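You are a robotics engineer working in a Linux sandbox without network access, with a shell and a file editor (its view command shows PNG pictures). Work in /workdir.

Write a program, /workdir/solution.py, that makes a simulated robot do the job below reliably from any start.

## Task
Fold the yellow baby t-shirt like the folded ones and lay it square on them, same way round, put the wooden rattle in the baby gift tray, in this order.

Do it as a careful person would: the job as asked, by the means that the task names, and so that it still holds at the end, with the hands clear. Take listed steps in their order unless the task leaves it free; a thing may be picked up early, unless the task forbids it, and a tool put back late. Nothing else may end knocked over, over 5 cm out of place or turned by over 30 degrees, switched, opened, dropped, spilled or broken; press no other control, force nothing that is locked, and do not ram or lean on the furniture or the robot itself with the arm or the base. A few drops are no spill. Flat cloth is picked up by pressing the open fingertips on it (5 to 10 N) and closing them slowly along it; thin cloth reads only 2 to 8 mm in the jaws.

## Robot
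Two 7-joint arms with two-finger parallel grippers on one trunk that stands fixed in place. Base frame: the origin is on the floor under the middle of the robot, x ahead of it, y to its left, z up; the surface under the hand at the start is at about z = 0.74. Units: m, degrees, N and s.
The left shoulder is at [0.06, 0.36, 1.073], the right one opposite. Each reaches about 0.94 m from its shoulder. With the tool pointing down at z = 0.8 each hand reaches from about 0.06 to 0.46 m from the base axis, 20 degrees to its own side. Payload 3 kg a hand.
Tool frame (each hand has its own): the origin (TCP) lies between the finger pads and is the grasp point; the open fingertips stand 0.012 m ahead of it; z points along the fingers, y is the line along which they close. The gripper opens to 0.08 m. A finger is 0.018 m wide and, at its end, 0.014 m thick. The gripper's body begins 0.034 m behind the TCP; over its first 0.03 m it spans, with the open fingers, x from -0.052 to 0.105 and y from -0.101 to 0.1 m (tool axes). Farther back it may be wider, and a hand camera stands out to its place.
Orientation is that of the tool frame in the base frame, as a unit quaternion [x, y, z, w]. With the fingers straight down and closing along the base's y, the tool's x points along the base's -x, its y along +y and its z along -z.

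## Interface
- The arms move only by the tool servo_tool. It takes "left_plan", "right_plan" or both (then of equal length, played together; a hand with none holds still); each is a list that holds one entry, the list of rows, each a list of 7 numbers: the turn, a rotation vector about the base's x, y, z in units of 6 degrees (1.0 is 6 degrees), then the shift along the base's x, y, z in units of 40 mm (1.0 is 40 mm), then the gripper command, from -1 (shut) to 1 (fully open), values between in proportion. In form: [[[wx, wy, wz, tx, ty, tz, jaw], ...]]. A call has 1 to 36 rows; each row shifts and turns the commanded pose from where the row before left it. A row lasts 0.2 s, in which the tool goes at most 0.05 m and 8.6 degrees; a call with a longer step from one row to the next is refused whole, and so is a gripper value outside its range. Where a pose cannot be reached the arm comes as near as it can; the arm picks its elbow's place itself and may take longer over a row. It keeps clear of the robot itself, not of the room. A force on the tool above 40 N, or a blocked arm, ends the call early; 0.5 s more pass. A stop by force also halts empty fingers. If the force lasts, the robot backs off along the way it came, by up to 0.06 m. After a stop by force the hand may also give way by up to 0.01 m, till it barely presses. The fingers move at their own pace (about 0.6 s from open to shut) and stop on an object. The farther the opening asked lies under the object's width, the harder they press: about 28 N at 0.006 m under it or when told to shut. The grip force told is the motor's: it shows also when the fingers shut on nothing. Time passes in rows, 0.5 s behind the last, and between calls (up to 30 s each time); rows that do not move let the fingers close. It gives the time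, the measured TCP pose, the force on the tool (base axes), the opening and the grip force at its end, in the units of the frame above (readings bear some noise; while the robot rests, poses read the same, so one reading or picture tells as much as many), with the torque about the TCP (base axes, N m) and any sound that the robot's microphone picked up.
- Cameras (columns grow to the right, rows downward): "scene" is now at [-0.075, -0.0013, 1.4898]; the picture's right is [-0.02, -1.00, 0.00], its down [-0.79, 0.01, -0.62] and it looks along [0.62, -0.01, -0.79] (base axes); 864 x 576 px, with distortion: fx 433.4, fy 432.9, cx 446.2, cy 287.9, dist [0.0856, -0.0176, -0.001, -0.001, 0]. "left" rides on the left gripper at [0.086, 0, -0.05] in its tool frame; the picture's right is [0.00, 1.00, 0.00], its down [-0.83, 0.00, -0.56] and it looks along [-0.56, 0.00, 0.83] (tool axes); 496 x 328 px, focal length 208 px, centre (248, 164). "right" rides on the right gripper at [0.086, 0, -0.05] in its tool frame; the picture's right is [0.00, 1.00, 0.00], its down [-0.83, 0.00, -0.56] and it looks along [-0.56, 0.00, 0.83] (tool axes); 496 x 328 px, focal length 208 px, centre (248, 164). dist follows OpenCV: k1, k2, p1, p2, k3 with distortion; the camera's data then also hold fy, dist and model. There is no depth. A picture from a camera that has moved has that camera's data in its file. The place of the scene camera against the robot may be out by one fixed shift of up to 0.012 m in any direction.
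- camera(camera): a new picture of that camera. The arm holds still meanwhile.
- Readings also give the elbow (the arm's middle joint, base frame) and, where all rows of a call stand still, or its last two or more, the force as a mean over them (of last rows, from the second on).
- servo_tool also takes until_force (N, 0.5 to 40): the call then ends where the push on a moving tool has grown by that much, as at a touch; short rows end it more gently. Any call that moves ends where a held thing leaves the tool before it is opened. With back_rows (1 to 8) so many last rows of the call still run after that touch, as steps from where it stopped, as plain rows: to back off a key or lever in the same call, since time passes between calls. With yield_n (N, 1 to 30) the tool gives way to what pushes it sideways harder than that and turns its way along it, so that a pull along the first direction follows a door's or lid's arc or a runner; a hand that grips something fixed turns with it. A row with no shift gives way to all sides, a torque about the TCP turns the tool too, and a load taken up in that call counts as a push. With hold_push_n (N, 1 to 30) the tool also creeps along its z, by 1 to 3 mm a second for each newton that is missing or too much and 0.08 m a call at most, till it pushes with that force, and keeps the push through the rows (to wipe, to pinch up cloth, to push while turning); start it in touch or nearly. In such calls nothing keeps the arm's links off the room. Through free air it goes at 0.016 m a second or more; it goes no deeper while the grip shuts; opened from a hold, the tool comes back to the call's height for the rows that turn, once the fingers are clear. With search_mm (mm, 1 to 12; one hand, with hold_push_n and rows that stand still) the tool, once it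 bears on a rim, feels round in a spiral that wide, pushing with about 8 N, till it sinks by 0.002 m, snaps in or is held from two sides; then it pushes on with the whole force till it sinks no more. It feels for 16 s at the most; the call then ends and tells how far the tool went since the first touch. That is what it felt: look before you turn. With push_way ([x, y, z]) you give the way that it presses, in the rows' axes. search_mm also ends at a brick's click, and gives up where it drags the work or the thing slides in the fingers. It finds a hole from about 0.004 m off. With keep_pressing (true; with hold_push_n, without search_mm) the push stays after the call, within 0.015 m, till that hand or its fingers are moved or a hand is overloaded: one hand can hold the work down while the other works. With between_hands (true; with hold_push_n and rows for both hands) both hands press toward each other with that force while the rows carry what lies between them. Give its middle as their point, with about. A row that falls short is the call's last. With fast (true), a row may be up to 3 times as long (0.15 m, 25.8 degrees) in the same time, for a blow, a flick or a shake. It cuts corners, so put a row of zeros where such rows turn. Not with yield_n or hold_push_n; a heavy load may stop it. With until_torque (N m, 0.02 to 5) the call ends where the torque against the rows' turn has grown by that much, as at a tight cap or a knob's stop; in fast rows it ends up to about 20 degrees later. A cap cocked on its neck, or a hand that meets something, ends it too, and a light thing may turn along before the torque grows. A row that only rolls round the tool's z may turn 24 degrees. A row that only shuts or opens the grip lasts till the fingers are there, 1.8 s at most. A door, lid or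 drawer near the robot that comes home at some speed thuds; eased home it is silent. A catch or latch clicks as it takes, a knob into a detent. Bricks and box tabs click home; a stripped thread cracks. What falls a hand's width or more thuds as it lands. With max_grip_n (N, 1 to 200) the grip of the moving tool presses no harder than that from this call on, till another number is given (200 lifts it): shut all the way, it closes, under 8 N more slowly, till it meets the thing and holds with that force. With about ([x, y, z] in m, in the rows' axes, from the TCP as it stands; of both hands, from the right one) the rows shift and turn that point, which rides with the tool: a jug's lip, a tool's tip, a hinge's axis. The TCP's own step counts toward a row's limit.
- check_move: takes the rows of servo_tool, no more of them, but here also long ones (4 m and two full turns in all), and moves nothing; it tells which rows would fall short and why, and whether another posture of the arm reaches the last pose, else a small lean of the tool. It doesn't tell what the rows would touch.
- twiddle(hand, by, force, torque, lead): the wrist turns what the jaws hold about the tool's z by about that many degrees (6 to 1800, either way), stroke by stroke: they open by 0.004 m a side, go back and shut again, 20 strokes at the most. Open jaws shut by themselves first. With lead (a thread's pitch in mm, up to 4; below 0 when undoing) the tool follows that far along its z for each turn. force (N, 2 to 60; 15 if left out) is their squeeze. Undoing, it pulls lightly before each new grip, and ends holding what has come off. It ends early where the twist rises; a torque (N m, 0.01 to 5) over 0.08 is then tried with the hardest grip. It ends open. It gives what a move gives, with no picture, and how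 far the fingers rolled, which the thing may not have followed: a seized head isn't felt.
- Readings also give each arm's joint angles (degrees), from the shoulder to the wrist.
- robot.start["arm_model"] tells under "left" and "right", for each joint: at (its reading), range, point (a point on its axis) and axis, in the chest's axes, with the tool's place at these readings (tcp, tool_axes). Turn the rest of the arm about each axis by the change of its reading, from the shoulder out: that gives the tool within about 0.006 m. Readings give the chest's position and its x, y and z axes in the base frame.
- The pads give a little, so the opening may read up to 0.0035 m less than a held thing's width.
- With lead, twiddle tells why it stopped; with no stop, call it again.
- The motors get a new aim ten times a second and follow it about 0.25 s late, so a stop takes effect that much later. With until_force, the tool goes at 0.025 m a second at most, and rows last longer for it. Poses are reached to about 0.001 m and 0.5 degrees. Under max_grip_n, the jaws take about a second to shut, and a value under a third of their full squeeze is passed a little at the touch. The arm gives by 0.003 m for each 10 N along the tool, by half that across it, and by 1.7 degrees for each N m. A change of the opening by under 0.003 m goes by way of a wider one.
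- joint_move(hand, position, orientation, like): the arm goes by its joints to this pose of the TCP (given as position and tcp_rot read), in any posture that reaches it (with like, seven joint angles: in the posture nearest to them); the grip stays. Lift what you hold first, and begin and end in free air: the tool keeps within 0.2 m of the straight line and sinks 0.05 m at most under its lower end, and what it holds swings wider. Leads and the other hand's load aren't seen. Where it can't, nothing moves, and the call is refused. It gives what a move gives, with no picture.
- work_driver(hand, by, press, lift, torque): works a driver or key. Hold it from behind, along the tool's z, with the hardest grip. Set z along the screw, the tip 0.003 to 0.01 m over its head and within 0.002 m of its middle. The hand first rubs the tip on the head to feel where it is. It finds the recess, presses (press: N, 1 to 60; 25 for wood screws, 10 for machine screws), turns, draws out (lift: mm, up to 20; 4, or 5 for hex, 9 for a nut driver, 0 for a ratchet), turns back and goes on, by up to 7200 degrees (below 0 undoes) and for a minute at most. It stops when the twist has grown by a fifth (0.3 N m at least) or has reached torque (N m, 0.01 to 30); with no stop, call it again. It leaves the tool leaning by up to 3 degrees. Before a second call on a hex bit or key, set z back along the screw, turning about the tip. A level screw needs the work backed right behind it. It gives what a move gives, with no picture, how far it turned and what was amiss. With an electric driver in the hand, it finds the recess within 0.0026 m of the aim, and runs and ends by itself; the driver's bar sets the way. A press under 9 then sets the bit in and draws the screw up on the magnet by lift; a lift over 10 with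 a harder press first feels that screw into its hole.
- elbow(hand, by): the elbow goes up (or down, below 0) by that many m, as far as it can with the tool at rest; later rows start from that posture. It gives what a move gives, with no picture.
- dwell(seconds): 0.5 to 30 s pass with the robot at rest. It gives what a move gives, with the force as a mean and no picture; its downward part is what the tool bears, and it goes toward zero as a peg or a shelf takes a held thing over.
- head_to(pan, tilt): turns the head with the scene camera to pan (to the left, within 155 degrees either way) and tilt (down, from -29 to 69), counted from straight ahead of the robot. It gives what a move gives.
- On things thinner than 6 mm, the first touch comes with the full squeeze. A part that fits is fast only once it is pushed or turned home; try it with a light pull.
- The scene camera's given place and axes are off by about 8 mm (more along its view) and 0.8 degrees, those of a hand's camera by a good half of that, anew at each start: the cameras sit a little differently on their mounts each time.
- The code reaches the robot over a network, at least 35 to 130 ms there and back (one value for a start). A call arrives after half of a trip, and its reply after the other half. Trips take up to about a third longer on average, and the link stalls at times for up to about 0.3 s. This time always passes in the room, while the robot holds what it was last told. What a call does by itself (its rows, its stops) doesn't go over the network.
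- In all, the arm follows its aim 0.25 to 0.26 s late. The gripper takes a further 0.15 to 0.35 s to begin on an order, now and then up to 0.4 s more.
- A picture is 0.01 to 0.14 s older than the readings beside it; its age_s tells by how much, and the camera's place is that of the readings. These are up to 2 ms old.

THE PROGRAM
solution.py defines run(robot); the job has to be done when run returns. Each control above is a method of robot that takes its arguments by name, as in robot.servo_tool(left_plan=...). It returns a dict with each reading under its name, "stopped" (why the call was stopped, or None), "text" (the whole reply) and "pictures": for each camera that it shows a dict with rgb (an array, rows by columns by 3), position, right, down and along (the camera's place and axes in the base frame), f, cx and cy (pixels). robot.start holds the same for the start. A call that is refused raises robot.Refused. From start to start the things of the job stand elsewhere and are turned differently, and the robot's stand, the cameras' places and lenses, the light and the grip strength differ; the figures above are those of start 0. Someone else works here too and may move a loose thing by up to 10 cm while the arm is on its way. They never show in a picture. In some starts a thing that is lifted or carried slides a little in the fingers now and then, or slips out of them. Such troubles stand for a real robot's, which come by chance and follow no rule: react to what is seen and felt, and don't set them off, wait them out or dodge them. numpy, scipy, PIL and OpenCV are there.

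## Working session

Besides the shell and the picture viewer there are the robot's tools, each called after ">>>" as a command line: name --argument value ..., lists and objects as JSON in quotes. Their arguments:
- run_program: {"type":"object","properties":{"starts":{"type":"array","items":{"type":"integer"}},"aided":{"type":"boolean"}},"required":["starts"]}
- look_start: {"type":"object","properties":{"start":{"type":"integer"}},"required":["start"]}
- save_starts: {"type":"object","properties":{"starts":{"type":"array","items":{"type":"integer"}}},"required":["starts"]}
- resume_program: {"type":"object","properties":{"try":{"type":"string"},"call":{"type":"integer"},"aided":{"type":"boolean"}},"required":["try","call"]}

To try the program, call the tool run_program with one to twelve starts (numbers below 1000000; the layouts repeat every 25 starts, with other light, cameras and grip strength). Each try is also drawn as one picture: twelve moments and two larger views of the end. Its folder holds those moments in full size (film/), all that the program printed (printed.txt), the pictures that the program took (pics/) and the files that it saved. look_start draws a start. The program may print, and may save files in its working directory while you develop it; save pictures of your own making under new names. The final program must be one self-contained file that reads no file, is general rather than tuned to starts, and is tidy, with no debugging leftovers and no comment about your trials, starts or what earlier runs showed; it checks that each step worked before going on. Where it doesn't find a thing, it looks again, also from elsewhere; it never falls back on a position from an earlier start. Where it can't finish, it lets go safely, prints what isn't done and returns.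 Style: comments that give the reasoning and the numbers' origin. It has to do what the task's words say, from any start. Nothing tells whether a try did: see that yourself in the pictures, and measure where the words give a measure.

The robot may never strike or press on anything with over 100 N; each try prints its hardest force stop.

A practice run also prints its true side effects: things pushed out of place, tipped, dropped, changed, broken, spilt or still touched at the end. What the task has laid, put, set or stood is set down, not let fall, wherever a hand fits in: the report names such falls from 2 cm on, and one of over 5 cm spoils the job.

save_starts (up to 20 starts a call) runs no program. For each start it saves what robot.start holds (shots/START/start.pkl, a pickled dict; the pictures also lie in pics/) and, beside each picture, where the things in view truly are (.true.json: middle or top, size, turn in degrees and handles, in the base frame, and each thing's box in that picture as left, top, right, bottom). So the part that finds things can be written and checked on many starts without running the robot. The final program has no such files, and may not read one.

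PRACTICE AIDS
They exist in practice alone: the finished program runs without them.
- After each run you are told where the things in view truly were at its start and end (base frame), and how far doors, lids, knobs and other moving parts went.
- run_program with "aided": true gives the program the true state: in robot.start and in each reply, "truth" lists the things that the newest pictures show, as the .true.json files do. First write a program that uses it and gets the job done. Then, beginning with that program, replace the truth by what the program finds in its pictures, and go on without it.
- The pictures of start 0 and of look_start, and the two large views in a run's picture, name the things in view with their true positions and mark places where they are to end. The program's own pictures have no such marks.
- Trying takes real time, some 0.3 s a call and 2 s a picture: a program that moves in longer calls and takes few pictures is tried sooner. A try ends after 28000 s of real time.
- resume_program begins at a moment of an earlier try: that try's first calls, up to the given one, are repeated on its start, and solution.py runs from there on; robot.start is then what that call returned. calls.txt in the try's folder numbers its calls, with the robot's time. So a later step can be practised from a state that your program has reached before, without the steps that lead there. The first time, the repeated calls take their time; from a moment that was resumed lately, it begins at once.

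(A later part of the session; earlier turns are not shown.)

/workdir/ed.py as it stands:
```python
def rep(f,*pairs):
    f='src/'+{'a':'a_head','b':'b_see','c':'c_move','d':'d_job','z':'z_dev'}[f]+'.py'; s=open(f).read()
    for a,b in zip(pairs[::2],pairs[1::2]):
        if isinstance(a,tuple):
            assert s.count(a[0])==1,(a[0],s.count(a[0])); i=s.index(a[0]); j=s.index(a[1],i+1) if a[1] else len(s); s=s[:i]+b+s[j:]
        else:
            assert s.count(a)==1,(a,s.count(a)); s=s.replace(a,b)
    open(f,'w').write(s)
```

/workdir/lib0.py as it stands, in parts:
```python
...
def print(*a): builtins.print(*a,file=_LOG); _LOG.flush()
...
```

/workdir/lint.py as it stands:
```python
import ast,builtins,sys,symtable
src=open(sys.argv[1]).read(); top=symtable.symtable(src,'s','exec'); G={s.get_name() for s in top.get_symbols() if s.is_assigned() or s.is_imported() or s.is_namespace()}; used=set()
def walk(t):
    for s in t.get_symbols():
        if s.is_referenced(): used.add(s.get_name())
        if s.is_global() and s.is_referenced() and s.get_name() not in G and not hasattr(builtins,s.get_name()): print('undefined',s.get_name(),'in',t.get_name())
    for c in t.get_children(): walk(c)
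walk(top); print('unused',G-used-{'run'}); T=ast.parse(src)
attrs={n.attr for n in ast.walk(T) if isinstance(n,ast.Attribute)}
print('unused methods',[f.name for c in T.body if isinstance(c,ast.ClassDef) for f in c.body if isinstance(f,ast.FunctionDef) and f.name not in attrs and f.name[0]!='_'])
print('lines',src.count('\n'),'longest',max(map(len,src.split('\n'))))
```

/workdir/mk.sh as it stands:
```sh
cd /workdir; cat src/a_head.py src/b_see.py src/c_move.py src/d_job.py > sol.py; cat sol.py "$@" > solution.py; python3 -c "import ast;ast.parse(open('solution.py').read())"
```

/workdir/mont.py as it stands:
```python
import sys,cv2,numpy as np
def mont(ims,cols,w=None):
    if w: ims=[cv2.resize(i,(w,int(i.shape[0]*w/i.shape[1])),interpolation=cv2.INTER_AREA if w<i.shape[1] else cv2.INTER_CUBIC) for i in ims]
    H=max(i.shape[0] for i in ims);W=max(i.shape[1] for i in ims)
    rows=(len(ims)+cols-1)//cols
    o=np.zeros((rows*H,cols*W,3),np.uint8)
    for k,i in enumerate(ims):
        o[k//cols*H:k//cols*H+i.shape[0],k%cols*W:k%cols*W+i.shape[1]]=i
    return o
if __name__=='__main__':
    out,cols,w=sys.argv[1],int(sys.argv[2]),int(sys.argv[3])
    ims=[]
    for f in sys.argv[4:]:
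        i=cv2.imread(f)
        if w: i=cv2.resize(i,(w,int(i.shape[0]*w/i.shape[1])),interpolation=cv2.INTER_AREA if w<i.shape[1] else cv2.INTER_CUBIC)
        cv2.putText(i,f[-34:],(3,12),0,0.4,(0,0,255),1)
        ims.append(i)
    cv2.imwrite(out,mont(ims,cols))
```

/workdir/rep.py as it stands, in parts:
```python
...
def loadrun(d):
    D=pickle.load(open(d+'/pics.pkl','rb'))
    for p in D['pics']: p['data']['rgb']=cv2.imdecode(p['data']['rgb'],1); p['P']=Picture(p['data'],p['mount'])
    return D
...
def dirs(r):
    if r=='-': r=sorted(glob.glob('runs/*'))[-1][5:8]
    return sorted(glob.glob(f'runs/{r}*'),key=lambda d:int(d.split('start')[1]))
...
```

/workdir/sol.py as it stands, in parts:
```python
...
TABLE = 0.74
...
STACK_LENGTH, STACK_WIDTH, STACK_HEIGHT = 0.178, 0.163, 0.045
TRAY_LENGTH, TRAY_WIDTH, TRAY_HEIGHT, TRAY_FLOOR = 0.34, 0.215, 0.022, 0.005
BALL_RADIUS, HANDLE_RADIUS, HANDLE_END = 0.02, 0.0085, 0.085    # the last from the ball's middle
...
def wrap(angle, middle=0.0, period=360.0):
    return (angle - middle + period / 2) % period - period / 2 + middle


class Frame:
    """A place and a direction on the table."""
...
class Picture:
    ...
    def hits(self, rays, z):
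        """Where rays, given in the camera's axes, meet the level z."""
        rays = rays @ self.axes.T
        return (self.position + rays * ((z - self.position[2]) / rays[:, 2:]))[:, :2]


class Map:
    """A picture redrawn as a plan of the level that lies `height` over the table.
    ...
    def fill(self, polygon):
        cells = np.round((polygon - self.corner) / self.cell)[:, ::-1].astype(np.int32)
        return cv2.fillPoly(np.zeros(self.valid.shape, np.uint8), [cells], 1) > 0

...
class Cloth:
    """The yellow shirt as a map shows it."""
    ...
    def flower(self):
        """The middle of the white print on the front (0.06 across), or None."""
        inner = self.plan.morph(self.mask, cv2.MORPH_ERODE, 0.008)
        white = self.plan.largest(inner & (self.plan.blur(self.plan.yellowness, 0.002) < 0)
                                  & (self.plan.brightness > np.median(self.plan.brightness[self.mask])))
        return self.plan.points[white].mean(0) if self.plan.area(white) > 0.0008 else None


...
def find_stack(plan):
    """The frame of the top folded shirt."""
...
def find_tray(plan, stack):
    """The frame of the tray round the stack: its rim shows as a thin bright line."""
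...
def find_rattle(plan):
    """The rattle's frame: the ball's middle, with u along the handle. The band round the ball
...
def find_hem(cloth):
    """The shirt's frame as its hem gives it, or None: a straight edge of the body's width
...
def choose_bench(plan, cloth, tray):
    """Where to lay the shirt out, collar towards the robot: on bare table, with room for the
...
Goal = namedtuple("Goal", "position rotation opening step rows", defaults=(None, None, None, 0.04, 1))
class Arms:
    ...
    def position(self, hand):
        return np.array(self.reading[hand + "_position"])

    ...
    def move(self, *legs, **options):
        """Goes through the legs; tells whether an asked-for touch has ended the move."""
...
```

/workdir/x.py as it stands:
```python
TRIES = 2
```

```bash
cd /workdir && cat rep.py && cat > t17.py <<'E'
from rep import *
import time
for r in sys.argv[1].split(','):
  for d in dirs(r):
    D=loadrun(d); j=D['job']; b=Frame(*j['bench']); st=Frame(*j['stack']); tr=Frame(*j['tray']); o=[]
    sc=[p for p in D['pics'] if p['cam']=='scene' and p['tag'].startswith('survey')]
    for p in sc[:2]:
        try: f=find_stack(Map(p['P'],STACK_HEIGHT,(0.56,0),(0.44,0.7),0.002)); o.append('st%d'%(1e3*np.linalg.norm(f.origin-st.origin)))
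        except Trouble: o.append('NOSTACK')
    plan=Map(sc[-1]['P'],0,(0.56,0),(0.44,0.7),0.002); nb=choose_bench(plan,Cloth(plan),tr)[0]; o.append('b%d/%d'%(1e3*np.linalg.norm(nb.origin-b.origin),nb.angle-b.angle))
    for p in D['pics']:
        if p['cam']=='left' and p['tag'].endswith('see_stack'):
            f=find_stack(Map(p['P'],0.04,st.origin,0.3)); t=find_tray(Map(p['P'],TRAY_HEIGHT,st.origin,0.3),f); o.append('S%d,T%d'%(1e3*np.linalg.norm(f.origin-st.origin),1e3*np.linalg.norm(t.origin-tr.origin)))
        if p['cam']=='right' and p['tag'] in ('','turn_over/see_shirt'):
            c=Cloth(Map(p['P'],0.008,p['P'].hits(np.array([[0,0,1.]]),TABLE)[0],0.3)); h=find_hem(c)
            o.append('%d:%s%s'%(p['n'],'-' if h is None else '%d'%wrap(h.angle-b.angle),'F' if c.flower() is not None else ''))
        if p['tag'].startswith('rattle'):
            try:
                f=find_rattle(Map(p['P'],BALL_RADIUS,(0.56,0),(0.44,0.7),0.002) if p['cam']=='scene' else Map(p['P'],BALL_RADIUS,p['P'].hits(np.array([[0,0,1.]]),TABLE)[0],0.3)); o.append('R')
            except Trouble: o.append('NORATTLE')
    print(d[5:],*o)
E
python3 t17.py 040,041
```

```text
import sys,glob,pickle,re
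from sol import *
from mont import mont
def loadrun(d):
    D=pickle.load(open(d+'/pics.pkl','rb'))
    for p in D['pics']: p['data']['rgb']=cv2.imdecode(p['data']['rgb'],1); p['P']=Picture(p['data'],p['mount'])
    return D
def orth(P,cen,half,h,N):
    g=np.linspace(half,-half,N); X,Y=np.meshgrid(cen[0]+g,cen[1]+g,indexing='ij'); x,y=P.pixels(np.dstack([X,Y,X*0+TABLE+h]))
    return cv2.remap(P.data['rgb'],x.astype('f'),y.astype('f'),cv2.INTER_CUBIC)[:,:,::-1].copy()
def dirs(r):
    if r=='-': r=sorted(glob.glob('runs/*'))[-1][5:8]
    return sorted(glob.glob(f'runs/{r}*'),key=lambda d:int(d.split('start')[1]))
if __name__=='__main__':
    import os; os.system("rm -f v/c.jpg")
    rows=[];N=int(sys.argv[2]) if len(sys.argv)>2 else 220
    pat=sys.argv[3] if len(sys.argv)>3 else None
    for d in dirs(sys.argv[1]):
        if len(sys.argv)>4 and d.split('start')[1] not in sys.argv[4].split(','): continue
        D=loadrun(d); ims=[]
        for p in D['pics']:
            P=p['P']
            if pat:
                if not re.search(pat,p['tag']+':'+p['cam']): continue
            elif p['cam']=='scene' or re.search('survey|spread|see_stack|pinch|rattle',p['tag']) or p['n']==22 or P.position[2]<1.05: continue
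            if p['cam']=='scene': im=orth(P,Frame(*D['job']['bench']).world([0.17,0]),0.26,0.005,N)
            elif p['cam']=='left' and P.position[2]>1.05:
                st=Frame(*D['job']['stack']); c=st.world([-0.04,0]); im=orth(P,c,0.2,0.055,N)
                q=(c+0.2-st.world(box(-0.089,0.089,-0.0815,0.0815)))/0.4*(N-1)
                for a in q: cv2.circle(im,(int(a[1]+.5),int(a[0]+.5)),2,(0,0,255),-1)
            else: im=orth(P,P.position[:2]*0.5+0.5*P.hits(np.array([[0,0,1.]]),TABLE)[0]-[0.035,0],0.22,0.008,N)
            im=np.clip(im*(110/np.median(im[...,1])),0,255).astype(np.uint8)
            cv2.putText(im,'%s #%d %s'%(d.split('start')[1],p['n'],p['tag'][-14:]),(2,12),0,0.4,(255,255,255),1); ims.append(im)
        C=1980//N
        if ims: rows.append(mont(ims,C))
    cv2.imwrite('v/c.jpg',np.vstack(rows))
040_start50 st0 st0 b0/0 S0,T0 23:- 42:179 58:-1 S0,T0 R R R R
040_start51 st0 st0 b0/0 S0,T1 23:- 42:-173 57:-2 S0,T0 R R R R
040_start52 st0 st0 b0/0 S0,T0 23:- 42:-173 57:-3 S0,T0 R R R R
040_start53 st0 st0 b0/0 S0,T0 23:- 42:-177 57:-2 S0,T0 R R R R
040_start54 st0 st0 b0/0 S0,T0 23:- 42:179 57:-5 S0,T0 R R R R
040_start55 st1 st1 b0/0 S1,T1 23:- 42:-178 57:-1 S0,T0 R R R R
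040_start56 st0 st0 b0/0 S0,T0 23:- 42:-179 57:-2 114:- 119:- 135:-114F 137:-114F 142:-F 147:109F 152:-F 157:-F 162:91F 167:91F 173:91F 178:-F 183:91F 188:91F 193:-F 198:91F
040_start57 st1 st1 b0/0 S1,T1 23:- 42:-173 57:0 S0,T1 R R R R
040_start61 st0 st0 b0/0 S0,T0 23:- 42:-179 57:0 S0,T0 R R R R
040_start62 st0 st0 b7/1 S0,T0 23:- 42:-172 57:0 S0,T0 R R R R
040_start63 st0 st0 b0/0 S1,T1 23:- 42:-177 57:-4 S0,T0 R R R R
040_start64 st0 st0 b0/0 S0,T0 23:- 42:-172 58:-2 S0,T0 R R R R
041_start25 st0 st0 b0/0 S0,T0 23:- 42:-172 59:-1 78:-1 97:-171 112:-171
041_start29 st0 st0 b0/0 S0,T0 23:- 42:-172 59:0 78:0 97:-171 116:-176
041_start30 st0 st0 b0/0 S0,T0 23:- 42:-176 59:-4 78:-4 98:-165 119:176
041_start31 st0 st0 b0/0 S0,T0 23:- 43:179 60:0 79:0 99:-156 118:130 121:130
041_start32 st0 st0 b0/0 S0,T0 23:- 42:-172 59:1 78:1 86:1 105:-159
041_start38 st0 st0 b0/0 S0,T1 23:- 42:-179 59:2 78:2 97:-166 111:-166
041_start51 st0 st0 b0/0 S0,T0 23:- 42:-176 59:-1 70:-1 89:-162 108:-179
041_start54 st0 st0 b0/0 S0,T0 23:- 42:178 59:-2 78:-2 97:-169 112:-169
041_start55 st0 st0 b0/0 S0,T0 23:- 42:-178 59:-1 79:-1 93:-1 101:-1
041_start56 st0 st0 b0/0 S0,T0 23:- 42:179 59:0 78:0 86:0 94:0
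041_start63 st0 st0 b0/0 S0,T0 23:- 42:-177F 59:-3 78:-3 98:-161 113:-
041_start81 st0 st0 b0/0 S0,T0 23:- 42:177 60:-5 80:-5 88:-5 96:-5/workdir/sol.py:290: RuntimeWarning: Mean of empty slice.
  return float(self.mask[self.plan.fill(polygon)].mean())
numpy/_core/_methods.py:144: RuntimeWarning: invalid value encountered in scalar divide
  ret = ret.dtype.type(ret / rcount)
```

```bash
cd /workdir && sed -n 122,132p src/b_see.py; grep -h "TXT" runs/03[5-9]*/log.txt runs/04*/log.txt | sed 's/TXT [0-9]*//' | cut -c1-170 | sed 's/[0-9.]\+/N/g' | sort | uniq -c | sort -rn | head -12
```

```text
            raise Trouble("the yellow shirt is not in view")
        self.points = plan.points[self.mask]
        self.outline = plan.outline(self.mask)
        self.middle = (self.outline.min(0) + self.outline.max(0)) / 2

    def covers(self, polygon):
        return float(self.mask[self.plan.fill(polygon)].mean())

    def fit(self, shape, frame):
        """The frame, near the given one, in which the shape fits the cloth best."""
        model = along(shape)
      3    right hand out of reach, approached as far as the arm can: row N (row N: the arm would meet the robot's body; short by N m and N degrees)
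      3    left hand out of reach, approached as far as the arm can: row N (row N: the arm would meet the other arm; short by N m and N degrees)
      2    the right forearm leant on something, up to N N
      2    the left forearm leant on something, up to N N
      1    left hand out of reach, approached as far as the arm can: row N (row N: the arm is stretched; short by N m and N degrees)
```

```bash
cd /workdir && cat > p.py <<'E'
from ed import rep
rep('b','''        return float(self.mask[self.plan.fill(polygon)].mean())''','''        inside = self.plan.fill(polygon)
        return self.mask[inside].sum() / max(inside.sum(), 1)''')
rep('d','''            self.arms.move({hand: Goal(self.arms.position(hand) + (0, 0, 0.008)) for hand in spots},
                           {hand: Goal(opening=0.014, rows=3) for hand in spots})
''','''            with suppress(Trouble):     # what it barely holds may slide out before it opens
                self.arms.move({hand: Goal(self.arms.position(hand) + (0, 0, 0.008)) for hand in spots})
            self.arms.move({hand: Goal(opening=0.014, rows=3) for hand in spots})
''')
E
python3 p.py && bash mk.sh src/z_dev.py x.py && python3 lint.py sol.py && mkdir -p old/src_042 && cp src/* old/src_042/
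```

```text
unused set()
unused methods []
lines 1137 longest 136
```

>>> run_program --starts '[55,56,81,100,1004,2005,3006,4013,50029,60030,700031,800038]' --aided true

```text
start 55: the program ran to its end; ended at 314 s after 155 calls; force stops 0; side effects: none; picture: runs/042_start55/film.png
truly, at the start (base frame, m): yellow baby t-shirt middle [0.516, -0.098, 0.762], its own corners (two of the hem, then the upper outer ends) [[0.433, -0.16, 0.742], [0.488, -0.157, 0.76], [0.585, -0.201, 0.743], [0.505, 0.001, 0.755]], the middle of its top edge [0.591, -0.153, 0.749], 26% lying open; wooden rattle middle [0.8, 0.051, 0.76], turned 61.0 degrees; tray top [0.47, 0.103, 0.745], turned -70.0 degrees; folded baby t-shirt middle [0.522, 0.121, 0.775], turned -69.0 degrees; folded baby t-shirt middle [0.522, 0.127, 0.755], turned -70.0 degrees; long lavender rose middle [0.646, 0.318, 0.754], turned 180.0 degrees; short lavender rose middle [0.524, 0.362, 0.754], turned 0.0 degrees; baby gift tray middle [0.47, 0.103, 0.751], turned -70.0 degrees; long lavender rose middle [0.646, 0.407, 0.754], turned 180.0 degrees; short lavender rose middle [0.524, 0.452, 0.754], turned 0.0 degrees; short lavender rose middle [0.525, 0.512, 0.754], turned 0.0 degrees
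truly, at the end (base frame, m): yellow baby t-shirt middle [0.513, 0.118, 0.799], its own corners (two of the hem, then the upper outer ends) [[0.565, 0.179, 0.792], [0.59, 0.113, 0.79], [0.555, 0.13, 0.8], [0.563, 0.087, 0.795]], the middle of its top edge [0.607, 0.136, 0.788], 26% lying open; wooden rattle middle [0.347, 0.071, 0.765], turned 111.0 degrees; handle peg middle [0.515, -0.581, 0.771], turned -90.0 degrees; eight-sided vase middle [0.5, 0.69, 0.84], turned -68.0 degrees; handle peg middle [0.515, -0.629, 0.771], turned -90.0 degrees; long lavender rose middle [0.646, 0.407, 0.754], turned 180.0 degrees; peg block middle [0.515, -0.605, 0.757], turned -90.0 degrees; short lavender rose middle [0.525, 0.512, 0.754], turned 0.0 degrees; short lavender rose middle [0.524, 0.452, 0.754], turned 0.0 degrees; short lavender rose middle [0.525, 0.572, 0.754], turned 0.0 degrees; short divider middle [0.625, -0.605, 0.768], turned 0.0 degrees; long lavender rose middle [0.646, 0.318, 0.754], turned 180.0 degrees; stem grid middle [0.342, 0.69, 0.774], turned -68.0 degrees; short lavender rose middle [0.524, 0.362, 0.754], turned 0.0 degrees; long divider middle [0.7, -0.569, 0.768], turned 0.0 degrees; short divider middle [0.7, -0.641, 0.768], turned 0.0 degrees

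start 56: the program ran to its end; ended at 329 s after 157 calls; force stops 0; side effects: none; picture: runs/042_start56/film.png
truly, at the start (base frame, m): yellow baby t-shirt middle [0.467, -0.232, 0.761], its own corners (two of the hem, then the upper outer ends) [[0.44, -0.328, 0.742], [0.481, -0.295, 0.761], [0.583, -0.27, 0.743], [0.397, -0.16, 0.741]], the middle of its top edge [0.558, -0.226, 0.748], 27% lying open; wooden rattle middle [0.739, 0.199, 0.76], turned 69.0 degrees; tray top [0.463, 0.083, 0.745], turned -86.0 degrees; short lavender rose middle [0.524, 0.362, 0.754], turned 0.0 degrees; long lavender rose middle [0.646, 0.318, 0.754], turned 180.0 degrees; folded baby t-shirt middle [0.518, 0.085, 0.775], turned -86.0 degrees; long lavender rose middle [0.646, 0.407, 0.754], turned 180.0 degrees; short lavender rose middle [0.524, 0.452, 0.754], turned 0.0 degrees; folded baby t-shirt middle [0.52, 0.088, 0.755], turned -87.0 degrees; baby gift tray middle [0.463, 0.083, 0.751], turned -86.0 degrees; short lavender rose middle [0.525, 0.512, 0.754], turned 0.0 degrees; handle peg middle [0.515, -0.581, 0.771], turned -90.0 degrees; short lavender rose middle [0.525, 0.572, 0.754], turned 0.0 degrees; peg block middle [0.515, -0.605, 0.757], turned -90.0 degrees; handle peg middle [0.515, -0.629, 0.771], turned -90.0 degrees
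truly, at the end (base frame, m): yellow baby t-shirt middle [0.506, 0.079, 0.799], its own corners (two of the hem, then the upper outer ends) [[0.576, 0.13, 0.787], [0.566, 0.03, 0.799], [0.531, 0.081, 0.802], [0.523, 0.058, 0.8]], the middle of its top edge [0.6, 0.059, 0.787], 27% lying open; wooden rattle middle [0.336, 0.082, 0.765], turned 94.0 degrees; handle peg middle [0.515, -0.581, 0.771], turned -90.0 degrees; eight-sided vase middle [0.5, 0.69, 0.84], turned -68.0 degrees; handle peg middle [0.515, -0.629, 0.771], turned -90.0 degrees; long lavender rose middle [0.646, 0.407, 0.754], turned 180.0 degrees; peg block middle [0.515, -0.605, 0.757], turned -90.0 degrees; short lavender rose middle [0.525, 0.512, 0.754], turned 0.0 degrees; short lavender rose middle [0.524, 0.452, 0.754], turned 0.0 degrees; short lavender rose middle [0.525, 0.572, 0.754], turned 0.0 degrees; short divider middle [0.625, -0.605, 0.768], turned 0.0 degrees; long lavender rose middle [0.646, 0.318, 0.754], turned 180.0 degrees; stem grid middle [0.342, 0.69, 0.774], turned -68.0 degrees; short lavender rose middle [0.524, 0.362, 0.754], turned 0.0 degrees; long divider middle [0.7, -0.569, 0.768], turned 0.0 degrees; short divider middle [0.7, -0.641, 0.768], turned 0.0 degrees

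start 81: the program ran to its end; ended at 318 s after 156 calls; force stops 0; side effects: none; picture: runs/042_start81/film.png
truly, at the start (base frame, m): yellow baby t-shirt middle [0.467, -0.232, 0.761], its own corners (two of the hem, then the upper outer ends) [[0.44, -0.328, 0.742], [0.481, -0.295, 0.761], [0.583, -0.27, 0.743], [0.397, -0.16, 0.741]], the middle of its top edge [0.558, -0.226, 0.748], 27% lying open; wooden rattle middle [0.739, 0.199, 0.76], turned 69.0 degrees; tray top [0.463, 0.083, 0.745], turned -86.0 degrees; long lavender rose middle [0.646, 0.318, 0.754], turned 180.0 degrees; folded baby t-shirt middle [0.518, 0.085, 0.775], turned -86.0 degrees; short lavender rose middle [0.524, 0.362, 0.754], turned 0.0 degrees; long lavender rose middle [0.646, 0.407, 0.754], turned 180.0 degrees; folded baby t-shirt middle [0.52, 0.088, 0.755], turned -87.0 degrees; baby gift tray middle [0.463, 0.083, 0.751], turned -86.0 degrees; short lavender rose middle [0.524, 0.452, 0.754], turned 0.0 degrees; short lavender rose middle [0.525, 0.512, 0.754], turned 0.0 degrees; short lavender rose middle [0.525, 0.572, 0.754], turned 0.0 degrees; handle peg middle [0.515, -0.581, 0.771], turned -90.0 degrees
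truly, at the end (base frame, m): yellow baby t-shirt middle [0.501, 0.086, 0.799], its own corners (two of the hem, then the upper outer ends) [[0.567, 0.135, 0.803], [0.575, 0.064, 0.791], [0.542, 0.058, 0.802], [0.535, 0.052, 0.796]], the middle of its top edge [0.597, 0.084, 0.787], 27% lying open; wooden rattle middle [0.339, 0.082, 0.765], turned 95.0 degrees; handle peg middle [0.515, -0.581, 0.771], turned -90.0 degrees; eight-sided vase middle [0.5, 0.69, 0.84], turned -68.0 degrees; handle peg middle [0.515, -0.629, 0.771], turned -90.0 degrees; long lavender rose middle [0.646, 0.407, 0.754], turned 180.0 degrees; peg block middle [0.515, -0.605, 0.757], turned -90.0 degrees; short lavender rose middle [0.525, 0.512, 0.754], turned 0.0 degrees; short lavender rose middle [0.524, 0.452, 0.754], turned 0.0 degrees; short lavender rose middle [0.525, 0.572, 0.754], turned 0.0 degrees; long lavender rose middle [0.646, 0.318, 0.754], turned 180.0 degrees; short divider middle [0.625, -0.605, 0.768], turned 0.0 degrees; stem grid middle [0.342, 0.69, 0.774], turned -68.0 degrees; short lavender rose middle [0.524, 0.362, 0.754], turned 0.0 degrees; long divider middle [0.7, -0.569, 0.768], turned 0.0 degrees; short divider middle [0.7, -0.641, 0.768], turned 0.0 degrees

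start 100: the program ran to its end; ended at 322 s after 155 calls; force stops 0; side effects: none; picture: runs/042_start100/film.png
truly, at the start (base frame, m): yellow baby t-shirt middle [0.489, -0.142, 0.761], its own corners (two of the hem, then the upper outer ends) [[0.415, -0.21, 0.742], [0.467, -0.204, 0.761], [0.567, -0.237, 0.743], [0.467, -0.045, 0.741]], the middle of its top edge [0.569, -0.186, 0.748], 26% lying open; wooden rattle middle [0.734, 0.141, 0.76], turned -70.0 degrees; tray top [0.482, 0.197, 0.745], turned -91.0 degrees; folded baby t-shirt middle [0.537, 0.195, 0.775], turned -90.0 degrees; long lavender rose middle [0.696, 0.368, 0.754], turned 180.0 degrees; folded baby t-shirt middle [0.537, 0.194, 0.755], turned -91.0 degrees; baby gift tray middle [0.482, 0.197, 0.751], turned -91.0 degrees; long lavender rose middle [0.696, 0.457, 0.754], turned 180.0 degrees; short lavender rose middle [0.574, 0.412, 0.754], turned 0.0 degrees; short lavender rose middle [0.574, 0.502, 0.754], turned 0.0 degrees; short lavender rose middle [0.574, 0.562, 0.754], turned 0.0 degrees; short lavender rose middle [0.574, 0.622, 0.754], turned 0.0 degrees; handle peg middle [0.565, -0.531, 0.771], turned -90.0 degrees
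truly, at the end (base frame, m): yellow baby t-shirt middle [0.528, 0.198, 0.799], its own corners (two of the hem, then the upper outer ends) [[0.602, 0.244, 0.796], [0.588, 0.148, 0.799], [0.579, 0.2, 0.794], [0.565, 0.178, 0.793]], the middle of its top edge [0.624, 0.184, 0.787], 29% lying open; wooden rattle middle [0.357, 0.198, 0.765], turned -90.0 degrees; handle peg middle [0.565, -0.531, 0.771], turned -90.0 degrees; handle peg middle [0.565, -0.579, 0.771], turned -90.0 degrees; long lavender rose middle [0.696, 0.457, 0.754], turned 180.0 degrees; peg block middle [0.565, -0.555, 0.757], turned -90.0 degrees; long lavender rose middle [0.696, 0.368, 0.754], turned 180.0 degrees; eight-sided vase middle [0.55, 0.74, 0.84], turned -67.0 degrees; short divider middle [0.675, -0.555, 0.768], turned 0.0 degrees; short lavender rose middle [0.574, 0.502, 0.754], turned 0.0 degrees; short lavender rose middle [0.574, 0.562, 0.754], turned 0.0 degrees; short lavender rose middle [0.574, 0.412, 0.754], turned 0.0 degrees; stem grid middle [0.392, 0.74, 0.774], turned -67.0 degrees; short lavender rose middle [0.574, 0.622, 0.754], turned 0.0 degrees; long divider middle [0.75, -0.519, 0.768], turned 0.0 degrees; short divider middle [0.75, -0.591, 0.768], turned 0.0 degrees

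start 1004: the program ran to its end; ended at 342 s after 166 calls; force stops 0; side effects: none; picture: runs/042_start1004/film.png
truly, at the start (base frame, m): yellow baby t-shirt middle [0.494, -0.116, 0.761], its own corners (two of the hem, then the upper outer ends) [[0.41, -0.171, 0.742], [0.463, -0.173, 0.761], [0.556, -0.222, 0.743], [0.49, -0.016, 0.741]], the middle of its top edge [0.567, -0.172, 0.748], 27% lying open; wooden rattle middle [0.783, 0.171, 0.76], turned 179.0 degrees; tray top [0.476, 0.18, 0.745], turned -86.0 degrees; folded baby t-shirt middle [0.531, 0.182, 0.775], turned -86.0 degrees; folded baby t-shirt middle [0.533, 0.185, 0.755], turned -87.0 degrees; baby gift tray middle [0.476, 0.18, 0.751], turned -86.0 degrees; long lavender rose middle [0.696, 0.368, 0.754], turned 180.0 degrees; long lavender rose middle [0.696, 0.457, 0.754], turned 180.0 degrees; short lavender rose middle [0.574, 0.412, 0.754], turned 0.0 degrees; short lavender rose middle [0.574, 0.502, 0.754], turned 0.0 degrees; handle peg middle [0.565, -0.531, 0.771], turned -90.0 degrees; long divider middle [0.75, -0.519, 0.768], turned 0.0 degrees; short divider middle [0.675, -0.555, 0.768], turned 0.0 degrees; peg block middle [0.565, -0.555, 0.757], turned -90.0 degrees; short lavender rose middle [0.574, 0.562, 0.754], turned 0.0 degrees; handle peg middle [0.565, -0.579, 0.771], turned -90.0 degrees
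truly, at the end (base frame, m): yellow baby t-shirt middle [0.516, 0.194, 0.801], its own corners (two of the hem, then the upper outer ends) [[0.589, 0.249, 0.793], [0.586, 0.163, 0.793], [0.548, 0.201, 0.813], [0.529, 0.189, 0.793]], the middle of its top edge [0.61, 0.219, 0.787], 23% lying open; wooden rattle middle [0.351, 0.179, 0.765], turned 95.0 degrees; tray top [0.476, 0.18, 0.745], turned -86.0 degrees; handle peg middle [0.565, -0.531, 0.771], turned -90.0 degrees; handle peg middle [0.565, -0.579, 0.771], turned -90.0 degrees; long lavender rose middle [0.696, 0.457, 0.754], turned 180.0 degrees; peg block middle [0.565, -0.555, 0.757], turned -90.0 degrees; long lavender rose middle [0.696, 0.368, 0.754], turned 180.0 degrees; eight-sided vase middle [0.55, 0.74, 0.84], turned -67.0 degrees; short divider middle [0.675, -0.555, 0.768], turned 0.0 degrees; short lavender rose middle [0.574, 0.502, 0.754], turned 0.0 degrees; short lavender rose middle [0.574, 0.562, 0.754], turned 0.0 degrees; short lavender rose middle [0.574, 0.412, 0.754], turned 0.0 degrees; stem grid middle [0.392, 0.74, 0.774], turned -67.0 degrees; short lavender rose middle [0.574, 0.622, 0.754], turned 0.0 degrees; long divider middle [0.75, -0.519, 0.768], turned 0.0 degrees

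start 2005: the program ran to its end; ended at 324 s after 154 calls; force stops 0; side effects: none; picture: runs/042_start2005/film.png
truly, at the start (base frame, m): yellow baby t-shirt middle [0.516, -0.098, 0.762], its own corners (two of the hem, then the upper outer ends) [[0.433, -0.159, 0.742], [0.488, -0.156, 0.76], [0.585, -0.201, 0.743], [0.505, 0.001, 0.755]], the middle of its top edge [0.591, -0.152, 0.749], 26% lying open; wooden rattle middle [0.8, 0.051, 0.76], turned 61.0 degrees; tray top [0.47, 0.104, 0.745], turned -70.0 degrees; folded baby t-shirt middle [0.522, 0.121, 0.775], turned -69.0 degrees; folded baby t-shirt middle [0.522, 0.127, 0.755], turned -70.0 degrees; long lavender rose middle [0.646, 0.318, 0.754], turned 180.0 degrees; short lavender rose middle [0.524, 0.362, 0.754], turned 0.0 degrees; handle peg middle [0.515, -0.581, 0.771], turned -90.0 degrees; baby gift tray middle [0.47, 0.104, 0.751], turned -70.0 degrees; long divider middle [0.7, -0.569, 0.768], turned 0.0 degrees; long lavender rose middle [0.646, 0.407, 0.754], turned 180.0 degrees; short divider middle [0.625, -0.605, 0.768], turned 0.0 degrees; peg block middle [0.515, -0.605, 0.757], turned -90.0 degrees; short lavender rose middle [0.524, 0.452, 0.754], turned 0.0 degrees; handle peg middle [0.515, -0.629, 0.771], turned -90.0 degrees; divider stand middle [0.7, -0.605, 0.749], turned 0.0 degrees
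truly, at the end (base frame, m): yellow baby t-shirt middle [0.502, 0.118, 0.799], its own corners (two of the hem, then the upper outer ends) [[0.539, 0.183, 0.797], [0.588, 0.061, 0.8], [0.523, 0.113, 0.805], [0.548, 0.105, 0.795]], the middle of its top edge [0.595, 0.15, 0.788], 28% lying open; wooden rattle middle [0.348, 0.07, 0.765], turned 112.0 degrees; handle peg middle [0.515, -0.581, 0.771], turned -90.0 degrees; eight-sided vase middle [0.5, 0.69, 0.84], turned -67.0 degrees; handle peg middle [0.515, -0.629, 0.771], turned -90.0 degrees; long lavender rose middle [0.646, 0.407, 0.754], turned 180.0 degrees; peg block middle [0.515, -0.605, 0.757], turned -90.0 degrees; short lavender rose middle [0.524, 0.512, 0.754], turned 0.0 degrees; short lavender rose middle [0.524, 0.452, 0.754], turned 0.0 degrees; short lavender rose middle [0.524, 0.572, 0.754], turned 0.0 degrees; short divider middle [0.625, -0.605, 0.768], turned 0.0 degrees; long lavender rose middle [0.646, 0.318, 0.754], turned 180.0 degrees; stem grid middle [0.342, 0.69, 0.774], turned -67.0 degrees; short lavender rose middle [0.524, 0.362, 0.754], turned 0.0 degrees; long divider middle [0.7, -0.569, 0.768], turned 0.0 degrees; short divider middle [0.7, -0.641, 0.768], turned 0.0 degrees

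start 3006: the program ran to its end; ended at 305 s after 147 calls; force stops 0; side effects: none; picture: runs/042_start3006/film.png
truly, at the start (base frame, m): yellow baby t-shirt middle [0.467, -0.232, 0.761], its own corners (two of the hem, then the upper outer ends) [[0.44, -0.328, 0.742], [0.481, -0.295, 0.761], [0.583, -0.27, 0.743], [0.397, -0.16, 0.741]], the middle of its top edge [0.558, -0.226, 0.748], 27% lying open; wooden rattle middle [0.739, 0.199, 0.76], turned 69.0 degrees; tray top [0.463, 0.083, 0.745], turned -86.0 degrees; long lavender rose middle [0.646, 0.318, 0.754], turned 180.0 degrees; short lavender rose middle [0.524, 0.362, 0.754], turned 0.0 degrees; folded baby t-shirt middle [0.518, 0.085, 0.775], turned -86.0 degrees; folded baby t-shirt middle [0.52, 0.088, 0.755], turned -87.0 degrees; long lavender rose middle [0.646, 0.407, 0.754], turned 180.0 degrees; short lavender rose middle [0.524, 0.452, 0.754], turned 0.0 degrees; baby gift tray middle [0.463, 0.083, 0.751], turned -86.0 degrees; short lavender rose middle [0.525, 0.512, 0.754], turned 0.0 degrees; short lavender rose middle [0.525, 0.572, 0.754], turned 0.0 degrees
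truly, at the end (base frame, m): yellow baby t-shirt middle [0.509, 0.079, 0.799], its own corners (two of the hem, then the upper outer ends) [[0.588, 0.125, 0.795], [0.585, 0.037, 0.793], [0.52, 0.115, 0.804], [0.526, 0.06, 0.802]], the middle of its top edge [0.598, 0.057, 0.787], 27% lying open; wooden rattle middle [0.339, 0.087, 0.765], turned 94.0 degrees; tray top [0.463, 0.083, 0.745], turned -86.0 degrees; handle peg middle [0.515, -0.581, 0.771], turned -90.0 degrees; eight-sided vase middle [0.5, 0.69, 0.84], turned -68.0 degrees; handle peg middle [0.515, -0.629, 0.771], turned -90.0 degrees; long lavender rose middle [0.646, 0.407, 0.754], turned 180.0 degrees; peg block middle [0.515, -0.605, 0.757], turned -90.0 degrees; short lavender rose middle [0.525, 0.512, 0.754], turned 0.0 degrees; short lavender rose middle [0.524, 0.452, 0.754], turned 0.0 degrees; short lavender rose middle [0.525, 0.572, 0.754], turned 0.0 degrees; short divider middle [0.625, -0.605, 0.768], turned 0.0 degrees; long lavender rose middle [0.646, 0.318, 0.754], turned 180.0 degrees; stem grid middle [0.342, 0.69, 0.774], turned -68.0 degrees; short lavender rose middle [0.524, 0.362, 0.754], turned 0.0 degrees; long divider middle [0.7, -0.569, 0.768], turned 0.0 degrees

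start 4013: the program ran to its end; ended at 345 s after 164 calls; force stops 0; side effects: none; picture: runs/042_start4013/film.png
truly, at the start (base frame, m): yellow baby t-shirt middle [0.447, -0.153, 0.761], its own corners (two of the hem, then the upper outer ends) [[0.37, -0.218, 0.742], [0.423, -0.214, 0.761], [0.522, -0.251, 0.743], [0.429, -0.055, 0.741]], the middle of its top edge [0.526, -0.2, 0.748], 27% lying open; wooden rattle middle [0.737, 0.194, 0.76], turned -93.0 degrees; tray top [0.424, 0.102, 0.745], turned -92.0 degrees; folded baby t-shirt middle [0.479, 0.098, 0.775], turned -92.0 degrees; folded baby t-shirt middle [0.479, 0.097, 0.755], turned -93.0 degrees; long lavender rose middle [0.646, 0.318, 0.754], turned 180.0 degrees; short lavender rose middle [0.524, 0.362, 0.754], turned 0.0 degrees; baby gift tray middle [0.424, 0.102, 0.751], turned -92.0 degrees; long divider middle [0.7, -0.569, 0.768], turned 0.0 degrees; long lavender rose middle [0.646, 0.407, 0.754], turned 180.0 degrees; handle peg middle [0.515, -0.581, 0.771], turned -90.0 degrees; short divider middle [0.625, -0.605, 0.768], turned 0.0 degrees; short lavender rose middle [0.524, 0.452, 0.754], turned 0.0 degrees; divider stand middle [0.7, -0.605, 0.749], turned 0.0 degrees; peg block middle [0.515, -0.605, 0.757], turned -90.0 degrees; short divider middle [0.775, -0.605, 0.768], turned 0.0 degrees
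truly, at the end (base frame, m): yellow baby t-shirt middle [0.462, 0.104, 0.799], its own corners (two of the hem, then the upper outer ends) [[0.536, 0.137, 0.795], [0.537, 0.042, 0.795], [0.484, 0.09, 0.801], [0.477, 0.084, 0.797]], the middle of its top edge [0.558, 0.092, 0.789], 27% lying open; wooden rattle middle [0.298, 0.104, 0.765], turned -92.0 degrees; handle peg middle [0.515, -0.581, 0.771], turned -90.0 degrees; handle peg middle [0.515, -0.629, 0.771], turned -90.0 degrees; eight-sided vase middle [0.5, 0.69, 0.84], turned -68.0 degrees; long lavender rose middle [0.646, 0.407, 0.754], turned 180.0 degrees; peg block middle [0.515, -0.605, 0.757], turned -90.0 degrees; short lavender rose middle [0.525, 0.512, 0.754], turned 0.0 degrees; short lavender rose middle [0.524, 0.452, 0.754], turned 0.0 degrees; short lavender rose middle [0.525, 0.572, 0.754], turned 0.0 degrees; short divider middle [0.625, -0.605, 0.768], turned 0.0 degrees; long lavender rose middle [0.646, 0.318, 0.754], turned 180.0 degrees; stem grid middle [0.342, 0.69, 0.774], turned -68.0 degrees; short lavender rose middle [0.524, 0.362, 0.754], turned 0.0 degrees; long divider middle [0.7, -0.569, 0.768], turned 0.0 degrees; short divider middle [0.7, -0.641, 0.768], turned 0.0 degrees

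start 50029: the program ran to its end; ended at 348 s after 170 calls; force stops 0; side effects: none; picture: runs/042_start50029/film.png
truly, at the start (base frame, m): yellow baby t-shirt middle [0.494, -0.116, 0.761], its own corners (two of the hem, then the upper outer ends) [[0.41, -0.171, 0.742], [0.463, -0.173, 0.761], [0.556, -0.222, 0.743], [0.49, -0.016, 0.741]], the middle of its top edge [0.567, -0.172, 0.748], 27% lying open; wooden rattle middle [0.783, 0.171, 0.76], turned 179.0 degrees; tray top [0.476, 0.18, 0.745], turned -86.0 degrees; stem grid middle [0.392, 0.74, 0.774], turned -68.0 degrees; eight-sided vase middle [0.55, 0.74, 0.84], turned -68.0 degrees; long lavender rose middle [0.696, 0.457, 0.754], turned 180.0 degrees; short lavender rose middle [0.575, 0.622, 0.754], turned 0.0 degrees; handle peg middle [0.565, -0.531, 0.771], turned -90.0 degrees; short lavender rose middle [0.575, 0.562, 0.754], turned 0.0 degrees; short lavender rose middle [0.574, 0.502, 0.754], turned 0.0 degrees; long lavender rose middle [0.696, 0.368, 0.754], turned 180.0 degrees; peg block middle [0.565, -0.555, 0.757], turned -90.0 degrees; long divider middle [0.75, -0.519, 0.768], turned 0.0 degrees; folded baby t-shirt middle [0.531, 0.182, 0.775], turned -86.0 degrees
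truly, at the end (base frame, m): yellow baby t-shirt middle [0.519, 0.181, 0.799], its own corners (two of the hem, then the upper outer ends) [[0.596, 0.241, 0.794], [0.602, 0.135, 0.794], [0.533, 0.185, 0.804], [0.52, 0.2, 0.792]], the middle of its top edge [0.605, 0.167, 0.79], 25% lying open; wooden rattle middle [0.351, 0.179, 0.765], turned 95.0 degrees; handle peg middle [0.565, -0.531, 0.771], turned -90.0 degrees; handle peg middle [0.565, -0.579, 0.771], turned -90.0 degrees; long lavender rose middle [0.696, 0.457, 0.754], turned 180.0 degrees; peg block middle [0.565, -0.555, 0.757], turned -90.0 degrees; long lavender rose middle [0.696, 0.368, 0.754], turned 180.0 degrees; eight-sided vase middle [0.55, 0.74, 0.84], turned -68.0 degrees; short divider middle [0.675, -0.555, 0.768], turned 0.0 degrees; short lavender rose middle [0.574, 0.502, 0.754], turned 0.0 degrees; short lavender rose middle [0.575, 0.562, 0.754], turned 0.0 degrees; short lavender rose middle [0.574, 0.412, 0.754], turned 0.0 degrees; stem grid middle [0.392, 0.74, 0.774], turned -68.0 degrees; short lavender rose middle [0.575, 0.622, 0.754], turned 0.0 degrees; long divider middle [0.75, -0.519, 0.768], turned 0.0 degrees; short divider middle [0.75, -0.591, 0.768], turned 0.0 degrees

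start 60030: the program ran to its end; ended at 331 s after 163 calls; force stops 0; side effects: none; picture: runs/042_start60030/film.png
truly, at the start (base frame, m): yellow baby t-shirt middle [0.516, -0.098, 0.762], its own corners (two of the hem, then the upper outer ends) [[0.433, -0.159, 0.742], [0.488, -0.156, 0.76], [0.585, -0.201, 0.743], [0.505, 0.001, 0.755]], the middle of its top edge [0.591, -0.152, 0.749], 26% lying open; wooden rattle middle [0.8, 0.051, 0.76], turned 61.0 degrees; tray top [0.47, 0.104, 0.745], turned -70.0 degrees; folded baby t-shirt middle [0.522, 0.121, 0.775], turned -69.0 degrees; folded baby t-shirt middle [0.522, 0.127, 0.755], turned -70.0 degrees; long lavender rose middle [0.646, 0.318, 0.754], turned 180.0 degrees; baby gift tray middle [0.47, 0.104, 0.751], turned -70.0 degrees; short lavender rose middle [0.524, 0.362, 0.754], turned 0.0 degrees; long lavender rose middle [0.646, 0.407, 0.754], turned 180.0 degrees; short lavender rose middle [0.524, 0.452, 0.754], turned 0.0 degrees; handle peg middle [0.515, -0.581, 0.771], turned -90.0 degrees; long divider middle [0.7, -0.569, 0.768], turned 0.0 degrees; short divider middle [0.625, -0.605, 0.768], turned 0.0 degrees
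truly, at the end (base frame, m): yellow baby t-shirt middle [0.504, 0.115, 0.798], its own corners (two of the hem, then the upper outer ends) [[0.546, 0.208, 0.793], [0.598, 0.107, 0.79], [0.529, 0.094, 0.797], [0.526, 0.113, 0.797]], the middle of its top edge [0.598, 0.121, 0.792], 27% lying open; wooden rattle middle [0.349, 0.07, 0.765], turned 111.0 degrees; handle peg middle [0.515, -0.581, 0.771], turned -90.0 degrees; eight-sided vase middle [0.5, 0.69, 0.84], turned -67.0 degrees; handle peg middle [0.515, -0.629, 0.771], turned -90.0 degrees; long lavender rose middle [0.646, 0.407, 0.754], turned 180.0 degrees; peg block middle [0.515, -0.605, 0.757], turned -90.0 degrees; short lavender rose middle [0.524, 0.512, 0.754], turned 0.0 degrees; short lavender rose middle [0.524, 0.452, 0.754], turned 0.0 degrees; short lavender rose middle [0.524, 0.572, 0.754], turned 0.0 degrees; short divider middle [0.625, -0.605, 0.768], turned 0.0 degrees; long lavender rose middle [0.646, 0.318, 0.754], turned 180.0 degrees; stem grid middle [0.342, 0.69, 0.774], turned -67.0 degrees; short lavender rose middle [0.524, 0.362, 0.754], turned 0.0 degrees; long divider middle [0.7, -0.569, 0.768], turned 0.0 degrees; short divider middle [0.7, -0.641, 0.768], turned 0.0 degrees

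start 700031: the program ran to its end; ended at 333 s after 157 calls; force stops 0; side effects: none; picture: runs/042_start700031/film.png
truly, at the start (base frame, m): yellow baby t-shirt middle [0.467, -0.232, 0.761], its own corners (two of the hem, then the upper outer ends) [[0.44, -0.328, 0.742], [0.481, -0.295, 0.761], [0.583, -0.27, 0.743], [0.397, -0.16, 0.741]], the middle of its top edge [0.558, -0.226, 0.748], 27% lying open; wooden rattle middle [0.739, 0.199, 0.76], turned 69.0 degrees; tray top [0.463, 0.083, 0.745], turned -86.0 degrees; long lavender rose middle [0.646, 0.318, 0.754], turned 180.0 degrees; folded baby t-shirt middle [0.518, 0.085, 0.775], turned -86.0 degrees; short lavender rose middle [0.524, 0.362, 0.754], turned 0.0 degrees; folded baby t-shirt middle [0.52, 0.088, 0.755], turned -87.0 degrees; long lavender rose middle [0.646, 0.407, 0.754], turned 180.0 degrees; baby gift tray middle [0.463, 0.083, 0.751], turned -86.0 degrees; short lavender rose middle [0.524, 0.452, 0.754], turned 0.0 degrees; short lavender rose middle [0.525, 0.512, 0.754], turned 0.0 degrees; handle peg middle [0.515, -0.581, 0.771], turned -90.0 degrees; short lavender rose middle [0.525, 0.572, 0.754], turned 0.0 degrees; peg block middle [0.515, -0.605, 0.757], turned -90.0 degrees
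truly, at the end (base frame, m): yellow baby t-shirt middle [0.506, 0.082, 0.8], its own corners (two of the hem, then the upper outer ends) [[0.558, 0.133, 0.791], [0.57, 0.059, 0.796], [0.532, 0.074, 0.805], [0.531, 0.042, 0.804]], the middle of its top edge [0.602, 0.067, 0.793], 24% lying open; wooden rattle middle [0.337, 0.087, 0.765], turned 95.0 degrees; handle peg middle [0.515, -0.581, 0.771], turned -90.0 degrees; eight-sided vase middle [0.5, 0.69, 0.84], turned -68.0 degrees; handle peg middle [0.515, -0.629, 0.771], turned -90.0 degrees; long lavender rose middle [0.646, 0.407, 0.754], turned 180.0 degrees; peg block middle [0.515, -0.605, 0.757], turned -90.0 degrees; short lavender rose middle [0.525, 0.512, 0.754], turned 0.0 degrees; short lavender rose middle [0.524, 0.452, 0.754], turned 0.0 degrees; short lavender rose middle [0.525, 0.572, 0.754], turned 0.0 degrees; short divider middle [0.625, -0.605, 0.768], turned 0.0 degrees; long lavender rose middle [0.646, 0.318, 0.754], turned 180.0 degrees; stem grid middle [0.342, 0.69, 0.774], turned -68.0 degrees; short lavender rose middle [0.524, 0.362, 0.754], turned 0.0 degrees; long divider middle [0.7, -0.569, 0.768], turned 0.0 degrees; short divider middle [0.7, -0.641, 0.768], turned 0.0 degrees

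start 800038: the program ran to its end; ended at 325 s after 158 calls; force stops 0; side effects: none; picture: runs/042_start800038/film.png
truly, at the start (base frame, m): yellow baby t-shirt middle [0.447, -0.153, 0.761], its own corners (two of the hem, then the upper outer ends) [[0.37, -0.218, 0.742], [0.423, -0.214, 0.761], [0.522, -0.251, 0.743], [0.429, -0.055, 0.741]], the middle of its top edge [0.526, -0.2, 0.748], 27% lying open; wooden rattle middle [0.737, 0.194, 0.76], turned -93.0 degrees; tray top [0.424, 0.102, 0.745], turned -92.0 degrees; folded baby t-shirt middle [0.479, 0.098, 0.775], turned -92.0 degrees; long lavender rose middle [0.646, 0.318, 0.754], turned 180.0 degrees; folded baby t-shirt middle [0.479, 0.097, 0.755], turned -93.0 degrees; baby gift tray middle [0.424, 0.102, 0.751], turned -92.0 degrees; short lavender rose middle [0.524, 0.362, 0.754], turned 0.0 degrees; long lavender rose middle [0.646, 0.407, 0.754], turned 180.0 degrees; short lavender rose middle [0.524, 0.452, 0.754], turned 0.0 degrees; short lavender rose middle [0.525, 0.512, 0.754], turned 0.0 degrees
truly, at the end (base frame, m): yellow baby t-shirt middle [0.462, 0.095, 0.799], its own corners (two of the hem, then the upper outer ends) [[0.541, 0.119, 0.793], [0.546, 0.071, 0.794], [0.467, 0.084, 0.807], [0.472, 0.092, 0.79]], the middle of its top edge [0.545, 0.064, 0.8], 24% lying open; wooden rattle middle [0.3, 0.104, 0.765], turned -91.0 degrees; handle peg middle [0.515, -0.581, 0.771], turned -90.0 degrees; eight-sided vase middle [0.5, 0.69, 0.84], turned -68.0 degrees; handle peg middle [0.515, -0.629, 0.771], turned -90.0 degrees; long lavender rose middle [0.646, 0.407, 0.754], turned 180.0 degrees; peg block middle [0.515, -0.605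, 0.757], turned -90.0 degrees; short lavender rose middle [0.525, 0.512, 0.754], turned 0.0 degrees; short lavender rose middle [0.524, 0.452, 0.754], turned 0.0 degrees; short lavender rose middle [0.525, 0.572, 0.754], turned 0.0 degrees; short divider middle [0.625, -0.605, 0.768], turned 0.0 degrees; long lavender rose middle [0.646, 0.318, 0.754], turned 180.0 degrees; stem grid middle [0.342, 0.69, 0.774], turned -68.0 degrees; short lavender rose middle [0.524, 0.362, 0.754], turned 0.0 degrees; long divider middle [0.7, -0.569, 0.768], turned 0.0 degrees; short divider middle [0.7, -0.641, 0.768], turned 0.0 degrees
```

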